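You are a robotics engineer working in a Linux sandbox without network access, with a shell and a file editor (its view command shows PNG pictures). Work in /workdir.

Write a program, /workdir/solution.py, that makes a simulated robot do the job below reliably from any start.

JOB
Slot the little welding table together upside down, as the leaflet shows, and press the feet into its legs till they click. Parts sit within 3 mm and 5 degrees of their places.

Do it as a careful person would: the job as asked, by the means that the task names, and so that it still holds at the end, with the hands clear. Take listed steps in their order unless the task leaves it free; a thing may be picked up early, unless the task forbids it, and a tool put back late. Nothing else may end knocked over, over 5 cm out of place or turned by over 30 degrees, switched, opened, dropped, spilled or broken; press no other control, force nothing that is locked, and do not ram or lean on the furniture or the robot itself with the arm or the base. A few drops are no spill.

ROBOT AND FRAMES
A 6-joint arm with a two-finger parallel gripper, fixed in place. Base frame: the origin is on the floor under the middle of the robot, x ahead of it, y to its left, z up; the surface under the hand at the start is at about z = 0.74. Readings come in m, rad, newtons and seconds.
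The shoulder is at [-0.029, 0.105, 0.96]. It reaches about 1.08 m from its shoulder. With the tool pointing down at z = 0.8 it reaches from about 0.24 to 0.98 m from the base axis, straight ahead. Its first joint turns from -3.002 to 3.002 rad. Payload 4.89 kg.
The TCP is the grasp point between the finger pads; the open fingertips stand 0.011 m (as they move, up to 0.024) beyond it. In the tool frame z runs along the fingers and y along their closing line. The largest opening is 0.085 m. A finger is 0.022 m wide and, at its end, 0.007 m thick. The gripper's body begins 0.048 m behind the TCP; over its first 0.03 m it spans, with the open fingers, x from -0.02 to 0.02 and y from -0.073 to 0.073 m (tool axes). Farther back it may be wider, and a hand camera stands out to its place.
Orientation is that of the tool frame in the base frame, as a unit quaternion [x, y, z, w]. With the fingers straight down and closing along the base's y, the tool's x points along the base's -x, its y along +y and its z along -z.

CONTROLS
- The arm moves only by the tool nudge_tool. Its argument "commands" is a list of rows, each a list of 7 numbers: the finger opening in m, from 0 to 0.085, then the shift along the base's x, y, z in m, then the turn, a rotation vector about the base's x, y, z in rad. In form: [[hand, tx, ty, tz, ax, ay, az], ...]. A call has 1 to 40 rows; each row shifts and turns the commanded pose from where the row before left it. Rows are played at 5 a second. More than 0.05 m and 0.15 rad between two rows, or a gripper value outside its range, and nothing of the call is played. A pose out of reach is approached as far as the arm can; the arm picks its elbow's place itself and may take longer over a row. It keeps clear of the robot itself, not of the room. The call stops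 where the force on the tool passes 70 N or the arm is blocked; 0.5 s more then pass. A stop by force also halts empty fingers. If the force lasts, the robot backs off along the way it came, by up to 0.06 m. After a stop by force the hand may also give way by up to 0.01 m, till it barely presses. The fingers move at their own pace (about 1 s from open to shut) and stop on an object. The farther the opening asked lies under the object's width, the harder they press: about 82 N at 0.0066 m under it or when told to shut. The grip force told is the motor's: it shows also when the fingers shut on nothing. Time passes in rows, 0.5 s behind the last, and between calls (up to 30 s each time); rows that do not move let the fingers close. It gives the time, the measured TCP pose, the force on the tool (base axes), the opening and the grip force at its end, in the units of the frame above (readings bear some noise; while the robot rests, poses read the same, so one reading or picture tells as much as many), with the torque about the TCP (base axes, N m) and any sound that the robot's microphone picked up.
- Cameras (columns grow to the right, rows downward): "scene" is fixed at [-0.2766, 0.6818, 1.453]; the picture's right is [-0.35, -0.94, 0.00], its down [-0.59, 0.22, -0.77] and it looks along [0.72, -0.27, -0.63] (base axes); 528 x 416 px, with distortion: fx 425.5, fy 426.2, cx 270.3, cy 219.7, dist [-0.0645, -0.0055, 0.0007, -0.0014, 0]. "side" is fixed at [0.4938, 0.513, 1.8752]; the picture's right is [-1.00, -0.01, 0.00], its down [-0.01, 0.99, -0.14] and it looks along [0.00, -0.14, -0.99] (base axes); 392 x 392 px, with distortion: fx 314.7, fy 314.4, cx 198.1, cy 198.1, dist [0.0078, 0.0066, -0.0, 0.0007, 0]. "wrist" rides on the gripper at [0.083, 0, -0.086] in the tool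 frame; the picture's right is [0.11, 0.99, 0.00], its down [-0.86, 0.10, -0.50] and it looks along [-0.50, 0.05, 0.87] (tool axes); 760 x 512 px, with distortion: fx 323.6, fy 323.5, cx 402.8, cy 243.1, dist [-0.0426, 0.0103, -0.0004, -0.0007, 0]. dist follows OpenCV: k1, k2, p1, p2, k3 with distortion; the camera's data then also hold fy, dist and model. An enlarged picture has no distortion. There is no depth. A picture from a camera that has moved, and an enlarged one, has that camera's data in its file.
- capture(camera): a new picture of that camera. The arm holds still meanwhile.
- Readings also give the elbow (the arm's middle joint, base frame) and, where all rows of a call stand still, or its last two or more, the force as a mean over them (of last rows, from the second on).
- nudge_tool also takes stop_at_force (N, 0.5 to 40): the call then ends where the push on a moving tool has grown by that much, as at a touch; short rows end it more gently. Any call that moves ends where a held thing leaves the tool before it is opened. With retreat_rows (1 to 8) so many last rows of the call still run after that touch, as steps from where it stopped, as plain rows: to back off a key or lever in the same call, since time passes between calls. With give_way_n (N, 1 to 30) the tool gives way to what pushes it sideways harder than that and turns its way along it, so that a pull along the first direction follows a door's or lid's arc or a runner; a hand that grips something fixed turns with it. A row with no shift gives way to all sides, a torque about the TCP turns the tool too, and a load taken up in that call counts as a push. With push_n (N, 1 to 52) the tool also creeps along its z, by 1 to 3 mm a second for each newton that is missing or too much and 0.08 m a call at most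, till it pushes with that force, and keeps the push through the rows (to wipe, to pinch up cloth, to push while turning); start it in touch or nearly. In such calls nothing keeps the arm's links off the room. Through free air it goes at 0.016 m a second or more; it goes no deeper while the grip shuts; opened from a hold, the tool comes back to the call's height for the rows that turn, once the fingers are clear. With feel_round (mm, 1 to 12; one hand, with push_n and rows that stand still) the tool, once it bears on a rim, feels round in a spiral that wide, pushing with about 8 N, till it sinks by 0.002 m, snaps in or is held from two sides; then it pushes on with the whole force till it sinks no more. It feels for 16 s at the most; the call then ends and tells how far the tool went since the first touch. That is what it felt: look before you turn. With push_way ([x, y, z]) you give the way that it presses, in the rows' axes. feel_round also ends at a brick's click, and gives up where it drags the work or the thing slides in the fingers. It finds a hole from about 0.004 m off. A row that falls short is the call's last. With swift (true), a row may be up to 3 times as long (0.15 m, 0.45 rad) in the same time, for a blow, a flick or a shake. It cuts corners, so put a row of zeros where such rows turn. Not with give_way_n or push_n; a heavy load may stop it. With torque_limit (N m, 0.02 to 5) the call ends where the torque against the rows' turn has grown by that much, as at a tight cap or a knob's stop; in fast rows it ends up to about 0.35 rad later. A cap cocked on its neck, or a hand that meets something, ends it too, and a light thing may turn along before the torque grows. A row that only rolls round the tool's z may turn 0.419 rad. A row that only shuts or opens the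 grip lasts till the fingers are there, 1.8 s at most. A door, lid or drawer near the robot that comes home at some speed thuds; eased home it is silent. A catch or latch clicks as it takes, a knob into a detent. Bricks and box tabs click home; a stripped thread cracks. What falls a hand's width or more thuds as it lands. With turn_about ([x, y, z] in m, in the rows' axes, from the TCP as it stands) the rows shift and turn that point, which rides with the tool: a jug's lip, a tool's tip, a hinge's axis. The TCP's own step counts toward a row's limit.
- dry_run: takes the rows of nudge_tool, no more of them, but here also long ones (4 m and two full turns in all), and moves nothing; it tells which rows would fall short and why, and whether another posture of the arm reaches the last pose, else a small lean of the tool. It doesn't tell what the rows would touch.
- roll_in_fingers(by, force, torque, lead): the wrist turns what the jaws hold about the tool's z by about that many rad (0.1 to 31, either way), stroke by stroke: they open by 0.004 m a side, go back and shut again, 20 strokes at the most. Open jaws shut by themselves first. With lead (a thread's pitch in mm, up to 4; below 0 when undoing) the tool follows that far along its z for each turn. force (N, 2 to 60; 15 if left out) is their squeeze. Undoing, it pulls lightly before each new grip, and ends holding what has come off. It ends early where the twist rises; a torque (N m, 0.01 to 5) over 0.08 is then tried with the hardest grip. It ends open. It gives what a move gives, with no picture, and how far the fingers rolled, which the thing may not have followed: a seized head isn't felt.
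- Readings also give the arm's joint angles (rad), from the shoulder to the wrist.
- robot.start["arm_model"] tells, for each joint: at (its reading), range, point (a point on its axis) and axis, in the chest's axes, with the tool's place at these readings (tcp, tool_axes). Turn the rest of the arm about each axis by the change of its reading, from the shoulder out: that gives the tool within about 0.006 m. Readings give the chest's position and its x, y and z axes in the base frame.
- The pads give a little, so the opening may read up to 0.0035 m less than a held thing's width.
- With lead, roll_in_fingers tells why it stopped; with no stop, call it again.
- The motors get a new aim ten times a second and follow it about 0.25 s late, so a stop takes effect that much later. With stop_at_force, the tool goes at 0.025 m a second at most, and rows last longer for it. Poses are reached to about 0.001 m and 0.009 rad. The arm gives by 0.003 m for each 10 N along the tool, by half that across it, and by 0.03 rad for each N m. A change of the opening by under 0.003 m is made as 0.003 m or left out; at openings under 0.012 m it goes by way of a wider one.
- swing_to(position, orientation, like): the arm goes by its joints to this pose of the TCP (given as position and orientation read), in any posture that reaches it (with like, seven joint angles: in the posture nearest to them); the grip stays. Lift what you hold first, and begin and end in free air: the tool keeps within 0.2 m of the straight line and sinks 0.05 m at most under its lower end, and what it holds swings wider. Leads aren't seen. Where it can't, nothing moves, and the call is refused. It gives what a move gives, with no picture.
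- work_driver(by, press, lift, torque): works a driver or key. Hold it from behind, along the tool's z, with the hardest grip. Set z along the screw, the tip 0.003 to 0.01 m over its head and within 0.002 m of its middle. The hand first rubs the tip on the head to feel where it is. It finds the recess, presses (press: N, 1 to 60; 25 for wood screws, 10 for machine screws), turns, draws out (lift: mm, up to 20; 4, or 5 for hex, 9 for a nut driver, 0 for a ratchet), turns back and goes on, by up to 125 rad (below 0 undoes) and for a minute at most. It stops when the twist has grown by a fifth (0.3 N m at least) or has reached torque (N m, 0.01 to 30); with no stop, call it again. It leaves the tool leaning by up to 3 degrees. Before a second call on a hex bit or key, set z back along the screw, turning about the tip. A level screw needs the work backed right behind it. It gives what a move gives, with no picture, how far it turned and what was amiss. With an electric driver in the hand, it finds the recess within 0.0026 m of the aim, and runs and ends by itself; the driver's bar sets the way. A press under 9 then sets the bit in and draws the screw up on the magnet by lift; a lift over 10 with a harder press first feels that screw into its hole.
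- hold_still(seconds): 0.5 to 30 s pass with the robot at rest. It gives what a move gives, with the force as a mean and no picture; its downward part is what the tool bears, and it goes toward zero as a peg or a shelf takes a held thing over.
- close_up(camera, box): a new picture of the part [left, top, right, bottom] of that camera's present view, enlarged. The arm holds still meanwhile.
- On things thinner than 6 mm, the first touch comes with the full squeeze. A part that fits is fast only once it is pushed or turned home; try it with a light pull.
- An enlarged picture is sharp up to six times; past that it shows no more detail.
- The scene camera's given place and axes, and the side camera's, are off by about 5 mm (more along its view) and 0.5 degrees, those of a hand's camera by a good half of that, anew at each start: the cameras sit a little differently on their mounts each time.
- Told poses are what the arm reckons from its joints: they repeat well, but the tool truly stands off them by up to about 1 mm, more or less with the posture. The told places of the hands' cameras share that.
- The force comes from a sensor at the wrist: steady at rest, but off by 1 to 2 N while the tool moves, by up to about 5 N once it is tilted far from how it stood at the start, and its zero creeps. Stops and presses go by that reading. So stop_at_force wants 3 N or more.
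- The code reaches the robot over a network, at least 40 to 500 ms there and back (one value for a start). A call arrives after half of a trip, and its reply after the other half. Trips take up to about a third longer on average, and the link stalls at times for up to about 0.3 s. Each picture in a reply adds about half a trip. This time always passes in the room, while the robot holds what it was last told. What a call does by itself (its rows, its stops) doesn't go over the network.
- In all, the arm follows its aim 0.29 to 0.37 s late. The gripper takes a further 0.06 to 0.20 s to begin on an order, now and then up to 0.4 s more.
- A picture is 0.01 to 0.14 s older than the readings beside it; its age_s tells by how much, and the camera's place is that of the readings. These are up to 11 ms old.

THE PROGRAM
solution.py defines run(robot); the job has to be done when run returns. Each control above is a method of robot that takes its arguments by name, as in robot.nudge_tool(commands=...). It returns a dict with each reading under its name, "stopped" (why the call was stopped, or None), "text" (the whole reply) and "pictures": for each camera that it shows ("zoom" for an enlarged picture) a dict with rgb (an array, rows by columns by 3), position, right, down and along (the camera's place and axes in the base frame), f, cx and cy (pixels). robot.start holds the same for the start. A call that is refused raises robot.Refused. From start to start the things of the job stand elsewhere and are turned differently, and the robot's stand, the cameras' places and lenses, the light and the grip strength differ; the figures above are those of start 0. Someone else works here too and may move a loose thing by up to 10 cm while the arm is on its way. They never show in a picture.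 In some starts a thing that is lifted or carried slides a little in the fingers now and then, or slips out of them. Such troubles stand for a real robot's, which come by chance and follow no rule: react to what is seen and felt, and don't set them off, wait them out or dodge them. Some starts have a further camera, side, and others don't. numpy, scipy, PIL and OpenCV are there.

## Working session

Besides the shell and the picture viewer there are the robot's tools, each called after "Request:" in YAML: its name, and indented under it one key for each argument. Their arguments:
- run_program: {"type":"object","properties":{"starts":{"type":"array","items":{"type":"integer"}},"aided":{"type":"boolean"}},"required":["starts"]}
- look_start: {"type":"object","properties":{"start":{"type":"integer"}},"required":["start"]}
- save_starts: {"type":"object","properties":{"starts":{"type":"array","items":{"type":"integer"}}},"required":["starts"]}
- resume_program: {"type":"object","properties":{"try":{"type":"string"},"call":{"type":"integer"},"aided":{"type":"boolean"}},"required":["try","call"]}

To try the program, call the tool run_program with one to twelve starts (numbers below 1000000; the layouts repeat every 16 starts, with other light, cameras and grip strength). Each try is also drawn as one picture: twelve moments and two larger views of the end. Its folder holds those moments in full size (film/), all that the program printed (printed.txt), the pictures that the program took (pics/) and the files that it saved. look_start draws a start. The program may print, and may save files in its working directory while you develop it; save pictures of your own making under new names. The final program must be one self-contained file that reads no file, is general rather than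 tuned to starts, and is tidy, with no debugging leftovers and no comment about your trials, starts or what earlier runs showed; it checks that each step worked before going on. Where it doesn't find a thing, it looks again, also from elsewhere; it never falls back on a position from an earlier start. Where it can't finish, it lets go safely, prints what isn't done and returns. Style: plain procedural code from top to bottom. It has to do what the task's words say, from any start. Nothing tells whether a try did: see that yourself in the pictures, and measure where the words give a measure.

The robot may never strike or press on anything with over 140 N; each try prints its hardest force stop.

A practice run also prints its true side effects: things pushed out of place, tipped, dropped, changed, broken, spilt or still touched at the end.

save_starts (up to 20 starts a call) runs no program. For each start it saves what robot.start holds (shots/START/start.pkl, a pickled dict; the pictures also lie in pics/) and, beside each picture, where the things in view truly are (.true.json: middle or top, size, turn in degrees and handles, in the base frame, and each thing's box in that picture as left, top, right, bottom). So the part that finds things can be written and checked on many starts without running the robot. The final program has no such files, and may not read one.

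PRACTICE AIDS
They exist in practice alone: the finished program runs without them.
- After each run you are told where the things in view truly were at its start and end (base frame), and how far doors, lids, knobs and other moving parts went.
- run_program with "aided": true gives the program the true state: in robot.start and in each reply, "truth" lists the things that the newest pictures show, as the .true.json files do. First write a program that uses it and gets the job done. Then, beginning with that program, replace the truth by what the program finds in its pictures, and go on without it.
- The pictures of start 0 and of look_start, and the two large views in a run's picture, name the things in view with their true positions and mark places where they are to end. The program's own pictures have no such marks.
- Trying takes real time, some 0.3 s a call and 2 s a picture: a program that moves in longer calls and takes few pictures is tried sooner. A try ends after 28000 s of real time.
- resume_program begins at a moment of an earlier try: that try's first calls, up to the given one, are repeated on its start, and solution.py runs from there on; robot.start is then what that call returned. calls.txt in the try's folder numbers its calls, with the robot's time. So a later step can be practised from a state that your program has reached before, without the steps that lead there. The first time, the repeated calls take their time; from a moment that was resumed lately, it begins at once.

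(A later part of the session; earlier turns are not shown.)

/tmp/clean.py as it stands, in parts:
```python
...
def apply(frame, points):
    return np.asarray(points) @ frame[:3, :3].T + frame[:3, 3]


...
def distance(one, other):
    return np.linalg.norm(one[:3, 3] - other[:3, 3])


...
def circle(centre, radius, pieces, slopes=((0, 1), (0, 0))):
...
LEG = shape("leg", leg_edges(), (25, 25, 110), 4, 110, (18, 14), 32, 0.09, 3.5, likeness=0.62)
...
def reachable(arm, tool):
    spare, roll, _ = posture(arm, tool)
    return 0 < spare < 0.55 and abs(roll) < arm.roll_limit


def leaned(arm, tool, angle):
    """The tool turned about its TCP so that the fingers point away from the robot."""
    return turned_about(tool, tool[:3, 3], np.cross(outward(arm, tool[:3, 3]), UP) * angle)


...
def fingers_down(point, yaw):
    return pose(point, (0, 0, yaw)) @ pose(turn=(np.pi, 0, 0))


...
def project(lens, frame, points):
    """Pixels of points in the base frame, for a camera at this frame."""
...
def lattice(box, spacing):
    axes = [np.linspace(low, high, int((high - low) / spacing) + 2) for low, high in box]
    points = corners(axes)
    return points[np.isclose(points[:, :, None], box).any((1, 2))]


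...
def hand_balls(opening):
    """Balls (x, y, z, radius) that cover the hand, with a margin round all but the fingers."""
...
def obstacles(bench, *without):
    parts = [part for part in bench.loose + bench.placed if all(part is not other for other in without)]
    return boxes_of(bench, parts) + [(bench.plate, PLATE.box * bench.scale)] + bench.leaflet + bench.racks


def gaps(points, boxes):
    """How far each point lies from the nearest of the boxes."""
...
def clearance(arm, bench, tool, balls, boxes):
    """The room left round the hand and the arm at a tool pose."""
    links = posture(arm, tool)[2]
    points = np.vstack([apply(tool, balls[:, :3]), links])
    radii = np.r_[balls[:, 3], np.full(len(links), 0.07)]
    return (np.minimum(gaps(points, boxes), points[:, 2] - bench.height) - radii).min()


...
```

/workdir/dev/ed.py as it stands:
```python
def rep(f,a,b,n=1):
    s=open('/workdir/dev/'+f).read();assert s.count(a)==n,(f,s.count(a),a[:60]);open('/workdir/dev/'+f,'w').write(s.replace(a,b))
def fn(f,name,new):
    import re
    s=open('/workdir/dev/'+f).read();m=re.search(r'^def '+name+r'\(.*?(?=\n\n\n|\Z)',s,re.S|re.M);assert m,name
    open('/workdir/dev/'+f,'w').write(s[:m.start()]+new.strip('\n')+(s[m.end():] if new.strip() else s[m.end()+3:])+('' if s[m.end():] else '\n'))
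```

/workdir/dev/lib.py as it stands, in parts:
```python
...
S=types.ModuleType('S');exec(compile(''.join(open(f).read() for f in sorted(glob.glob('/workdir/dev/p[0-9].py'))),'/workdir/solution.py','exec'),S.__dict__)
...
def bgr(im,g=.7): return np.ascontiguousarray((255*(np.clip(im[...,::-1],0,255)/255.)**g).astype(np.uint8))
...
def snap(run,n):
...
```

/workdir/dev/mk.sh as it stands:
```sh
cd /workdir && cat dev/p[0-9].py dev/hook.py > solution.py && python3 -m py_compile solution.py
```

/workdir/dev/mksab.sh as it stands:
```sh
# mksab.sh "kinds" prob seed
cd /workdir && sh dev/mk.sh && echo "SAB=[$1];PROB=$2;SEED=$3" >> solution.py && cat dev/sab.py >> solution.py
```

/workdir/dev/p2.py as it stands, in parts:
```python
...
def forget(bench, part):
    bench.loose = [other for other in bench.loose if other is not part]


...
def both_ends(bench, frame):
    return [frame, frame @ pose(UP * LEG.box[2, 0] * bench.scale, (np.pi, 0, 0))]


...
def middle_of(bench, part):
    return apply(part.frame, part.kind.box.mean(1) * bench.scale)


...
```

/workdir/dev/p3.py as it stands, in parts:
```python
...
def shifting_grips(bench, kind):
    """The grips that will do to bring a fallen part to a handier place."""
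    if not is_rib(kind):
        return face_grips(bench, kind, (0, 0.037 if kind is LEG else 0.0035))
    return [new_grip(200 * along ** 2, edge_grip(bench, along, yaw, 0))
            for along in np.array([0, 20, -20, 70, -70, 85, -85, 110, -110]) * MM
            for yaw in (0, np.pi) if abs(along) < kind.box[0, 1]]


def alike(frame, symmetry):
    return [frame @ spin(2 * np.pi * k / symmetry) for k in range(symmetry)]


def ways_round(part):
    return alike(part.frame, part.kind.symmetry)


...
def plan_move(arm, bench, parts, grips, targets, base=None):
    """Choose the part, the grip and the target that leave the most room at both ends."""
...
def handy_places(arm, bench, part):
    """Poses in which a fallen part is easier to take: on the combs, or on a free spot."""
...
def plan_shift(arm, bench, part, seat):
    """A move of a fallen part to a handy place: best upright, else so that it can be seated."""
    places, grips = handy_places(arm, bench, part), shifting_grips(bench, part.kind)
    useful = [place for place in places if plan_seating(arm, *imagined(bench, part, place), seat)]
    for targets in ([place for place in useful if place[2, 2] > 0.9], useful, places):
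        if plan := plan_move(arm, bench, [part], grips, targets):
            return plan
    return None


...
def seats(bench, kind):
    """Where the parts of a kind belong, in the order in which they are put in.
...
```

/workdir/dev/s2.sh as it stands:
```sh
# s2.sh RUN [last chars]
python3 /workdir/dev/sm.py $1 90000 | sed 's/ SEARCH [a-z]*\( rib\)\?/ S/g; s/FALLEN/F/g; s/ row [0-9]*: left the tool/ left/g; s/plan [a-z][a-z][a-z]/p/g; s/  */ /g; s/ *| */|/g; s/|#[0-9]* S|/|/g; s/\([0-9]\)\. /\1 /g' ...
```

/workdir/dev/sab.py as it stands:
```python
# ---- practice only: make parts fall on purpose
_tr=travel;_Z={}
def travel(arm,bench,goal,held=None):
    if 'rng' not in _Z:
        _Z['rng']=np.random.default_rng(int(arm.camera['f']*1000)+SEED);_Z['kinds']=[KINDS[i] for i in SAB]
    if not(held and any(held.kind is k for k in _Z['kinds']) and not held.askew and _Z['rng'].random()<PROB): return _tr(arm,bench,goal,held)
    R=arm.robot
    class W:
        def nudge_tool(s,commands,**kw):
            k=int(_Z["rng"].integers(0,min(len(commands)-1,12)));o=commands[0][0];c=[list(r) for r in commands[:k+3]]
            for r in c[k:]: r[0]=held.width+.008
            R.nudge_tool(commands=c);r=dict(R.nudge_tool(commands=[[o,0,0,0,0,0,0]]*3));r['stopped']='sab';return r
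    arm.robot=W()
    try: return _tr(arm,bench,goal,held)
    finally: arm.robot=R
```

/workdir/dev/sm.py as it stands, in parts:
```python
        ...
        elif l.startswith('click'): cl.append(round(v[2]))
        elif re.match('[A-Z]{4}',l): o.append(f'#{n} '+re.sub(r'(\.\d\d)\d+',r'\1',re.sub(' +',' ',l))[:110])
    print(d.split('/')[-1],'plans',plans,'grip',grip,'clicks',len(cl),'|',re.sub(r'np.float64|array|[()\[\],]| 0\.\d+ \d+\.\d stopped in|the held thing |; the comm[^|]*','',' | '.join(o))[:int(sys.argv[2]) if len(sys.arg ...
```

```bash
cd /workdir/dev; python3 - <<'E'
from ed import *
rep('p2.py','if other is not part]','if distance(other.frame, part.frame) > 0.005]')
E
sh mksab.sh "2" 0.6 1
```

```text
(no output)
```

Request:
run_program:
  starts: [113,124,130,135]
  aided: true

```text
start 113: the program ran to its end; ended at 1365 s after 568 calls; force stops 0; side effects: none; picture: runs/028_start113/film.png
truly, at the start (base frame, m): long rib middle [0.27, 0.598, 0.76], turned -55.0 degrees; cross rib middle [0.616, 0.21, 0.764], turned -55.0 degrees; table leg middle [0.438, 0.809, 0.792], turned -50.0 degrees; long rib middle [0.305, 0.623, 0.76], turned -55.0 degrees; cross rib middle [0.64, 0.175, 0.764], turned -55.0 degrees; table leg middle [0.555, 0.648, 0.792], turned -36.0 degrees; long rib middle [0.34, 0.647, 0.76], turned -55.0 degrees; cross rib middle [0.664, 0.14, 0.764], turned -55.0 degrees; table leg middle [0.455, 0.711, 0.792], turned -61.0 degrees; long rib middle [0.375, 0.671, 0.76], turned -55.0 degrees; cross rib middle [0.688, 0.105, 0.764], turned -55.0 degrees; table leg middle [0.487, 0.602, 0.792], turned -25.0 degrees; rubber foot middle [0.831, 0.131, 0.745], turned 149.0 degrees; rubber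 foot middle [0.82, 0.035, 0.745], turned 169.0 degrees; rubber foot middle [0.482, 0.121, 0.745], turned -173.0 degrees; rubber foot middle [0.714, 0.312, 0.745], turned 83.0 degrees
truly, at the end (base frame, m): long rib middle [0.547, 0.384, 0.755], turned 141.0 degrees; cross rib middle [0.514, 0.473, 0.759], turned -38.0 degrees; table leg middle [0.543, 0.535, 0.8], turned -39.0 degrees; long rib middle [0.527, 0.359, 0.755], turned 141.0 degrees; cross rib middle [0.489, 0.493, 0.759], turned -38.0 degrees; table leg middle [0.461, 0.433, 0.8], turned 51.0 degrees; long rib middle [0.608, 0.461, 0.755], turned 141.0 degrees; cross rib middle [0.641, 0.372, 0.759], turned -38.0 degrees; table leg middle [0.694, 0.414, 0.8], turned -39.0 degrees; long rib middle [0.628, 0.487, 0.755], turned 142.0 degrees; cross rib middle [0.666, 0.352, 0.759], turned -38.0 degrees; table leg middle [0.613, 0.311, 0.8], turned 142.0 degrees; rubber foot middle [0.613, 0.311, 0.862], turned -162.0 degrees; rubber foot middle [0.461, 0.433, 0.862], turned -129.0 degrees; rubber foot middle [0.543, 0.535, 0.862], turned -118.0 degrees; rubber foot middle [0.694, 0.414, 0.862], turned 89.0 degrees

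start 124: the program ran to its end; ended at 1196 s after 480 calls; force stops 0; side effects: none; picture: runs/028_start124/film.png
truly, at the start (base frame, m): long rib middle [0.192, 0.631, 0.763], turned -45.0 degrees; cross rib middle [0.605, 0.304, 0.767], turned -45.0 degrees; table leg middle [0.209, 0.856, 0.791], turned -41.0 degrees; long rib middle [0.219, 0.658, 0.763], turned -45.0 degrees; cross rib middle [0.631, 0.277, 0.767], turned -45.0 degrees; table leg middle [0.366, 0.842, 0.791], turned -64.0 degrees; long rib middle [0.246, 0.685, 0.763], turned -45.0 degrees; cross rib middle [0.658, 0.251, 0.767], turned -45.0 degrees; table leg middle [0.357, 0.715, 0.791], turned -2.0 degrees; long rib middle [0.272, 0.712, 0.763], turned -45.0 degrees; cross rib middle [0.685, 0.224, 0.767], turned -45.0 degrees; table leg middle [0.427, 0.674, 0.791], turned 9.0 degrees; rubber foot middle [0.413, 0.312, 0.75], turned -163.0 degrees; rubber foot middle [0.719, 0.421, 0.75], turned -169.0 degrees; rubber foot middle [0.642, 0.406, 0.75], turned 151.0 degrees; rubber foot middle [0.543, 0.289, 0.75], turned -156.0 degrees
truly, at the end (base frame, m): long rib middle [0.488, 0.496, 0.758], turned 128.0 degrees; cross rib middle [0.479, 0.579, 0.762], turned -52.0 degrees; table leg middle [0.424, 0.556, 0.799], turned 128.0 degrees; long rib middle [0.465, 0.479, 0.758], turned 127.0 degrees; cross rib middle [0.461, 0.602, 0.762], turned -52.0 degrees; table leg middle [0.439, 0.988, 0.751], turned -23.0 degrees; long rib middle [0.557, 0.549, 0.758], turned 128.0 degrees; cross rib middle [0.566, 0.466, 0.762], turned -53.0 degrees; table leg middle [0.516, 0.626, 0.799], turned -52.0 degrees; long rib middle [0.58, 0.567, 0.758], turned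 128.0 degrees; cross rib middle [0.584, 0.443, 0.762], turned -52.0 degrees; table leg middle [0.528, 0.419, 0.799], turned 37.0 degrees; rubber foot middle [0.413, 0.312, 0.75], turned -163.0 degrees; rubber foot middle [0.719, 0.421, 0.75], turned -169.0 degrees; rubber foot middle [0.642, 0.406, 0.75], turned 151.0 degrees; rubber foot middle [0.543, 0.289, 0.75], turned -156.0 degrees
Stopped: a leg cannot be got at.
Not done: leg, 1 of 4 not fitted.
Not done: foot, 4 of 4 not fitted.

start 130: the program ran to its end; ended at 952 s after 436 calls; force stops 0; side effects: none; picture: runs/028_start130/film.png
truly, at the start (base frame, m): long rib middle [0.196, 0.709, 0.758], turned -47.0 degrees; cross rib middle [0.592, 0.373, 0.762], turned -47.0 degrees; table leg middle [0.246, 0.914, 0.79], turned -56.0 degrees; long rib middle [0.228, 0.738, 0.758], turned -47.0 degrees; cross rib middle [0.621, 0.341, 0.762], turned -47.0 degrees; table leg middle [0.4, 0.917, 0.79], turned -9.0 degrees; long rib middle [0.26, 0.768, 0.758], turned -47.0 degrees; cross rib middle [0.65, 0.309, 0.762], turned -47.0 degrees; table leg middle [0.382, 0.849, 0.79], turned -46.0 degrees; long rib middle [0.292, 0.797, 0.758], turned -47.0 degrees; cross rib middle [0.68, 0.278, 0.762], turned -47.0 degrees; table leg middle [0.426, 0.762, 0.79], turned -58.0 degrees; rubber foot middle [0.42, 0.421, 0.743], turned 118.0 degrees; rubber foot middle [0.702, 0.448, 0.743], turned -92.0 degrees; rubber foot middle [0.465, 0.322, 0.743], turned 35.0 degrees; rubber foot middle [0.819, 0.414, 0.743], turned 174.0 degrees
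truly, at the end (base frame, m): long rib middle [0.48, 0.498, 0.752], turned 158.0 degrees; cross rib middle [0.422, 0.574, 0.756], turned -22.0 degrees; table leg middle [0.566, 0.446, 0.798], turned 158.0 degrees; long rib middle [0.468, 0.467, 0.752], turned 158.0 degrees; cross rib middle [0.392, 0.586, 0.756], turned -22.0 degrees; table leg middle [0.614, 0.568, 0.798], turned -22.0 degrees; long rib middle [0.517, 0.59, 0.752], turned 158.0 degrees; cross rib middle [0.574, 0.513, 0.756], turned -22.0 degrees; table leg middle [0.431, 0.641, 0.798], turned -22.0 degrees; long rib middle [0.529, 0.62, 0.752], turned 158.0 degrees; cross rib middle [0.604, 0.501, 0.756], turned -22.0 degrees; table leg middle [0.382, 0.519, 0.798], turned -22.0 degrees; rubber foot middle [0.382, 0.519, 0.861], turned 152.0 degrees; rubber foot middle [0.431, 0.641, 0.861], turned -48.0 degrees; rubber foot middle [0.614, 0.568, 0.861], turned 75.0 degrees; rubber foot middle [0.566, 0.446, 0.861], turned -135.0 degrees

start 135: the program ran to its end; ended at 1626 s after 569 calls; force stops 0; side effects: none; picture: runs/028_start135/film.png
truly, at the start (base frame, m): long rib middle [0.241, 0.714, 0.774], turned -49.0 degrees; cross rib middle [0.629, 0.357, 0.777], turned -49.0 degrees; table leg middle [0.314, 0.957, 0.801], turned -89.0 degrees; long rib middle [0.269, 0.739, 0.774], turned -49.0 degrees; cross rib middle [0.654, 0.329, 0.777], turned -49.0 degrees; table leg middle [0.446, 0.848, 0.801], turned -35.0 degrees; long rib middle [0.297, 0.763, 0.774], turned -49.0 degrees; cross rib middle [0.678, 0.301, 0.777], turned -49.0 degrees; table leg middle [0.501, 0.805, 0.801], turned -89.0 degrees; long rib middle [0.325, 0.788, 0.774],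 turned -49.0 degrees; cross rib middle [0.703, 0.273, 0.777], turned -49.0 degrees; table leg middle [0.384, 0.635, 0.801], turned -64.0 degrees; rubber foot middle [0.726, 0.509, 0.761], turned 89.0 degrees; rubber foot middle [0.467, 0.333, 0.761], turned -66.0 degrees; rubber foot middle [0.627, 0.14, 0.761], turned -37.0 degrees; rubber foot middle [0.844, 0.268, 0.761], turned 150.0 degrees
truly, at the end (base frame, m): long rib middle [0.535, 0.56, 0.769], turned 157.0 degrees; cross rib middle [0.487, 0.627, 0.772], turned -24.0 degrees; table leg middle [0.474, 0.978, 0.762], turned 83.0 degrees; long rib middle [0.524, 0.534, 0.769], turned 157.0 degrees; cross rib middle [0.462, 0.638, 0.772], turned -23.0 degrees; table leg middle [0.608, 0.513, 0.809], turned -23.0 degrees; long rib middle [0.569, 0.638, 0.769], turned 157.0 degrees; cross rib middle [0.617, 0.571, 0.772], turned -24.0 degrees; table leg middle [0.497, 0.685, 0.809], turned -24.0 degrees; long rib middle [0.581, 0.664, 0.769], turned 157.0 degrees; cross rib middle [0.643, 0.56, 0.772], turned -24.0 degrees; table leg middle [0.451, 0.581, 0.809], turned -23.0 degrees; rubber foot middle [0.726, 0.509, 0.761], turned 89.0 degrees; rubber foot middle [0.467, 0.333, 0.761], turned -66.0 degrees; rubber foot middle [0.627, 0.14, 0.761], turned -37.0 degrees; rubber foot middle [0.844, 0.268, 0.761], turned 150.0 degrees
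Stopped: a leg cannot be got at.
Not done: leg, 1 of 4 not fitted.
Not done: foot, 4 of 4 not fitted.
```

```bash
cd /workdir; sed -i "s/re.match('\[A-Z\]{4}',l)/re.match('[A-Z]{3}',l)/" dev/sm.py; sh dev/s2.sh 028 900
```

```text
028_start113 plans 20 grip 64.1 clicks 4|#230 LOST leg 0.17|#245 F 0.81 0.2 2.1 1.4 90.|#249 END 0.35 0.32|#249 p 0.36 0.84 -17|#304 0.0352 0.1 {'heard': 'thud'}|#305 LOST leg 0.25|#329 0.0352 0.1 {'heard': 'thud'}|#330 LOST leg 0.25|#345 F 0.77 -1.6 0.9 -0.1 90.|#349 END 0.07 0.30|#349 END 0.26 0.68|#359 SHIFTED True 0|#374 F 0.98 1 -0.5 1.4 90.|#378 END 0.44 0.88|#378 END 0.25 0.53|#378 p 0.31 0.84 -17|#480 NOCLICK -3.1 -2.2 40.2|#567 DONE|#568 FINAL 0.7 2 1 0 
028_start124 plans 14 grip 21.4 clicks 0|#278 LOST leg 0.14|#293 F 0.85 -1.1 -0.1 -0.7 90.|#297 END 0.25 0.26|#297 END 0.25 0.88|#297 p 0.08 -0.89 19|#324 MOVED|#356 0.0326 0.0 {'heard': 'thud'}|#357 LOST leg 0.23|#372 F 0.83 1.7 0.3 0.5 90.|#376 END 0.41 1.05|#386 LOST leg 0.16|#406 END 0.41 1.04|#410 END 0.68 0.07|#410 END 0.66 0.06|#433 PUSH 14 30.98 0.|#450 F 0.83 1.1 0.2 0.9 90.|#454 END 0.41 1.07|#454 PUSH 13.64 31.14 0.|#471 F 0.82 0.2 -1 0.1 90.|#475 END 0.39 1.07|#475 TROUBLE a leg cannot be got at
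028_start130 plans 18 grip 27.4 clicks 4|#264 LOST leg 0.15|#279 F 0.94 -0.6 -0.1 0.1 90.|#283 END 0.26 0.14|#283 END 0.20 0.85|#283 p 0.28 0.89 -18|#304 F 0.89 0.3 -1 0.8 90.|#308 END 0.16 0.76|#308 END 0.33 0.18|#308 p 0.29 0.84 -17|#435 DONE|#436 FINAL 1.4 0.9 1.3 0 
028_start135 plans 16 grip 57.2 clicks 0|#309 LOST leg 0.14|#315 look leg 0.1 -1.9 -1.5 -0.6|#317 look leg 0.2 -0.8 0.2 -1.0|#319 look leg 0.2 -1.9 -0.5 0.0|#362 LOST leg 0.15|#368 look leg 0.4 0.1 -0.3 -0.4|#370 look leg 0.1 -0.7 0.5 -0.4|#372 look leg 0.2 0.3 0.0 -0.5|#382 F 0.82 -1.7 -0.3 0.7 90.|#386 END 0.40 0.96|#396 SHIFTED True 0|#411 F 0.85 1 0.9 0.8 90.|#415 reach|#416 reach|#417 reach|#418 END 0.37 0.85|#418 p 0.21 0.89 -19|#443 F 0.91 0.3 0.8 0.3 90.|#447 END 0.31 0.54|#447 END 0.35 0.96|#447 p 0.18 0.89 -19|#503 LOST leg 0.14|#518 F 0.85 1.8 -1.6 0.5 90.|#522 END 0.40 1.01|#522 PUSH 1.81 33.95 0.|#539 F 0.82 1.4 0.8 0.4 90.|#543 END 0.42 0.97|#543 PUSH 2.72 33.89 0.|#560 F 0.80 0.9 -1.3 -0.1 90.|#564 END 0.35 0.97|#564 TROUBLE a leg cannot be got at
```

```bash
cd /workdir/dev; cat > t21.py <<'E'
from lib import *
ims=[]
for run,n,m in (('028_start124',433,368),('028_start135',522,514)):
    arm,b,views=snap(run,n);v=views(m,m+1)[0];im=bgr(v.lens['rgb'],.6)
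    leg=[p for p in b.loose if p.kind.name=='leg' and p.fallen][0]
    for f,box in b.leaflet:
        P=S.project(v.lens,v.frame,S.apply(f,S.lattice(box,.02)))
        for p in P: cv2.circle(im,tuple(np.clip(p,-999,9999).astype(int).tolist()),2,(0,255,0),-1)
    ims.append(cv2.resize(im,(445,300),interpolation=cv2.INTER_AREA))
    print([ (e[:3,3].round(3),np.hypot(*(e[:3,3]-arm.shoulder)[:2]).round(3),S.gaps(e[None,:3,3],b.leaflet).round(3)) for e in S.both_ends(b,leg.frame)])
print(arm.upper,arm.fore,arm.hand_length,arm.wrist_link,arm.aside,arm.shoulder,b.height)
for lean in (0,.2,.4,.6,.8,1,1.15):
    print(lean,max(r for r in np.arange(.7,1.3,.005) if S.reachable(arm,S.leaned(arm,S.fingers_down(np.r_[arm.shoulder[:2]+[r,0],b.height+.02],np.pi),lean))).round(3),end='; ')
cv2.imwrite('foot.png',np.hstack(ims))
E
python3 t21.py
```

```text
[(array([0.44, 0.99, 0.75]), np.float64(1.063), array([0.21])), (array([0.4 , 0.9 , 0.75]), np.float64(0.959), array([0.15]))]
[(array([0.47, 0.98, 0.76]), np.float64(1.06), array([0.07])), (array([0.46, 0.88, 0.76]), np.float64(0.964), array([0.04]))]
0.4250098334512391 0.3920179224038315 0.24203916484973398 0.09994524840553154 0.13400085 [0.06 0.   0.96] 0.7490082801237269
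0 0.915; 0.2 0.96; 0.4 1.005; 0.6 1.035; 0.8 1.055; 1 1.06; 1.15 1.06; 
```

View /workdir/dev/foot.png

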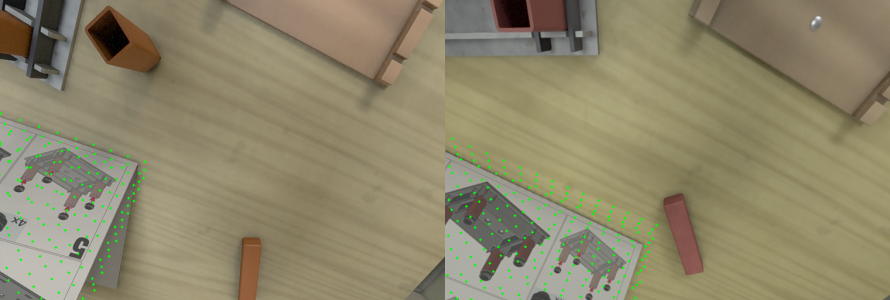

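```bash
cd /workdir/dev; python3 - <<'E'
from ed import *
rep('p3.py',"(0, 0.037 if kind is LEG else 0.0035))","(0, 0.037, 0.06, 0.08) if kind is LEG else (0, 0.0035))")
E
cat > t22.py <<'E'
from lib import *
import time
for run,n in (('028_start124',433),('028_start124',454),('028_start124',475),('028_start135',522),('028_start135',543),('028_start135',564),('022_start3',403),('019_start1',348),('019_start6',298)):
    arm,b,views=snap(run,n);t=time.time()
    leg=[p for p in b.loose if p.kind.name=='leg' and p.fallen][0];seat=S.seats(b,S.LEG)[len(b.placed)%4];leg.stuck_at=[]
    G=S.shifting_grips(b,S.LEG);p=S.plan_shift(arm,b,leg,seat);q=S.plan_move(arm,b,[leg],G,S.ways_round(leg))
    print(run,n,[np.hypot(*(e[:3,3]-arm.shoulder)[:2]).round(3).item() for e in S.both_ends(b,leg.frame)],q and (q.best.round(2).item(),q.grip.taking[2,3].round(3).item()),p and (p.best.round(2).item(),p.target[2,2].round().item()),round(time.time()-t))
E
python3 t22.py
```

```text
028_start124 433 [1.063, 0.959] (1.25, -0.081) None 4
028_start124 454 [1.087, 0.982] (1.24, -0.1) None 4
028_start124 475 [1.11, 1.006] (0.71, -0.102) None 4
028_start135 522 [1.06, 0.964] (0.94, -0.098) (1.02, 0.0) 5
028_start135 543 [1.086, 0.988] (0.33, -0.1) (0.54, 0.0) 5
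028_start135 564 [1.111, 1.013] None None 4
022_start3 403 [0.99, 1.017] None None 4
019_start1 348 [0.924, 0.81] (1.42, -0.107) None 4
019_start6 298 [0.751, 0.645] (1.24, -0.025) (1.15, 0.0) 4
```

```bash
cd /workdir/dev; cat > t23.py <<'E'
from lib import *
for run,n in (('028_start124',433),('019_start1',348)):
    arm,b,views=snap(run,n)
    leg=[p for p in b.loose if p.kind.name=='leg' and p.fallen][0];leg.stuck_at=[]
    P=S.handy_places(arm,b,leg);q=S.plan_move(arm,b,[leg],S.shifting_grips(b,S.LEG),S.ways_round(leg))
    print(P[1][:3,3],b.height,b.scale,leg.frame[2,3],S.middle_of(b,leg)[2]-b.height,P[1][2,3]-b.height)
    balls=S.hand_balls(.025*b.scale+.011)
    print([(round(S.clearance(arm,b,p@q.grip.putting,balls,S.obstacles(b,leg))*1000,1).item(),round(float((p@q.grip.putting)[2,2]),2)) for p in P[1::2]][:3])
E
python3 t23.py
```

```text
[0.38 0.83 0.75] 0.7399191740205205 0.9478476088144254 0.7520772776130082 0.012797555256373494 0.011848095110180368
[(-339.2, 0.95), (-323.8, 0.95), (-307.3, 0.95)]
[0.53 0.78 0.75] 0.7339620158871651 1.0661134968768264 0.7471292492471334 0.013042577643073261 0.013326418710960297
[(-329.9, 0.99), (-323.9, 0.99), (-317.2, 0.99)]
```

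```bash
cd /workdir/dev; python3 - <<'E'
from ed import *
rep('p3.py',"""    for targets in ([place for place in useful if place[2, 2] > 0.9], useful, places):
        if plan := plan_move(arm, bench, [part], grips, targets):""","""    for choice in ([place for place in useful if place[2, 2] > 0.9], useful, places):
        targets = [frame for place in choice for frame in alike(place, 2)]
        if plan := plan_move(arm, bench, [part], grips, targets):""")
E
python3 t22.py
```

```text
028_start124 433 [1.063, 0.959] (1.25, -0.081) (1.2, 0.0) 4
028_start124 454 [1.087, 0.982] (1.24, -0.1) (1.19, 0.0) 4
028_start124 475 [1.11, 1.006] (0.71, -0.102) (0.79, 0.0) 4
028_start135 522 [1.06, 0.964] (0.94, -0.098) (1.08, 0.0) 5
028_start135 543 [1.086, 0.988] (0.33, -0.1) (0.6, 0.0) 5
028_start135 564 [1.111, 1.013] None None 5
022_start3 403 [0.99, 1.017] None None 4
019_start1 348 [0.924, 0.81] (1.42, -0.107) (1.38, 0.0) 4
019_start6 298 [0.751, 0.645] (1.24, -0.025) (1.21, 0.0) 4
```

```bash
cd /workdir; sh dev/mk.sh
```

```text
(no output)
```

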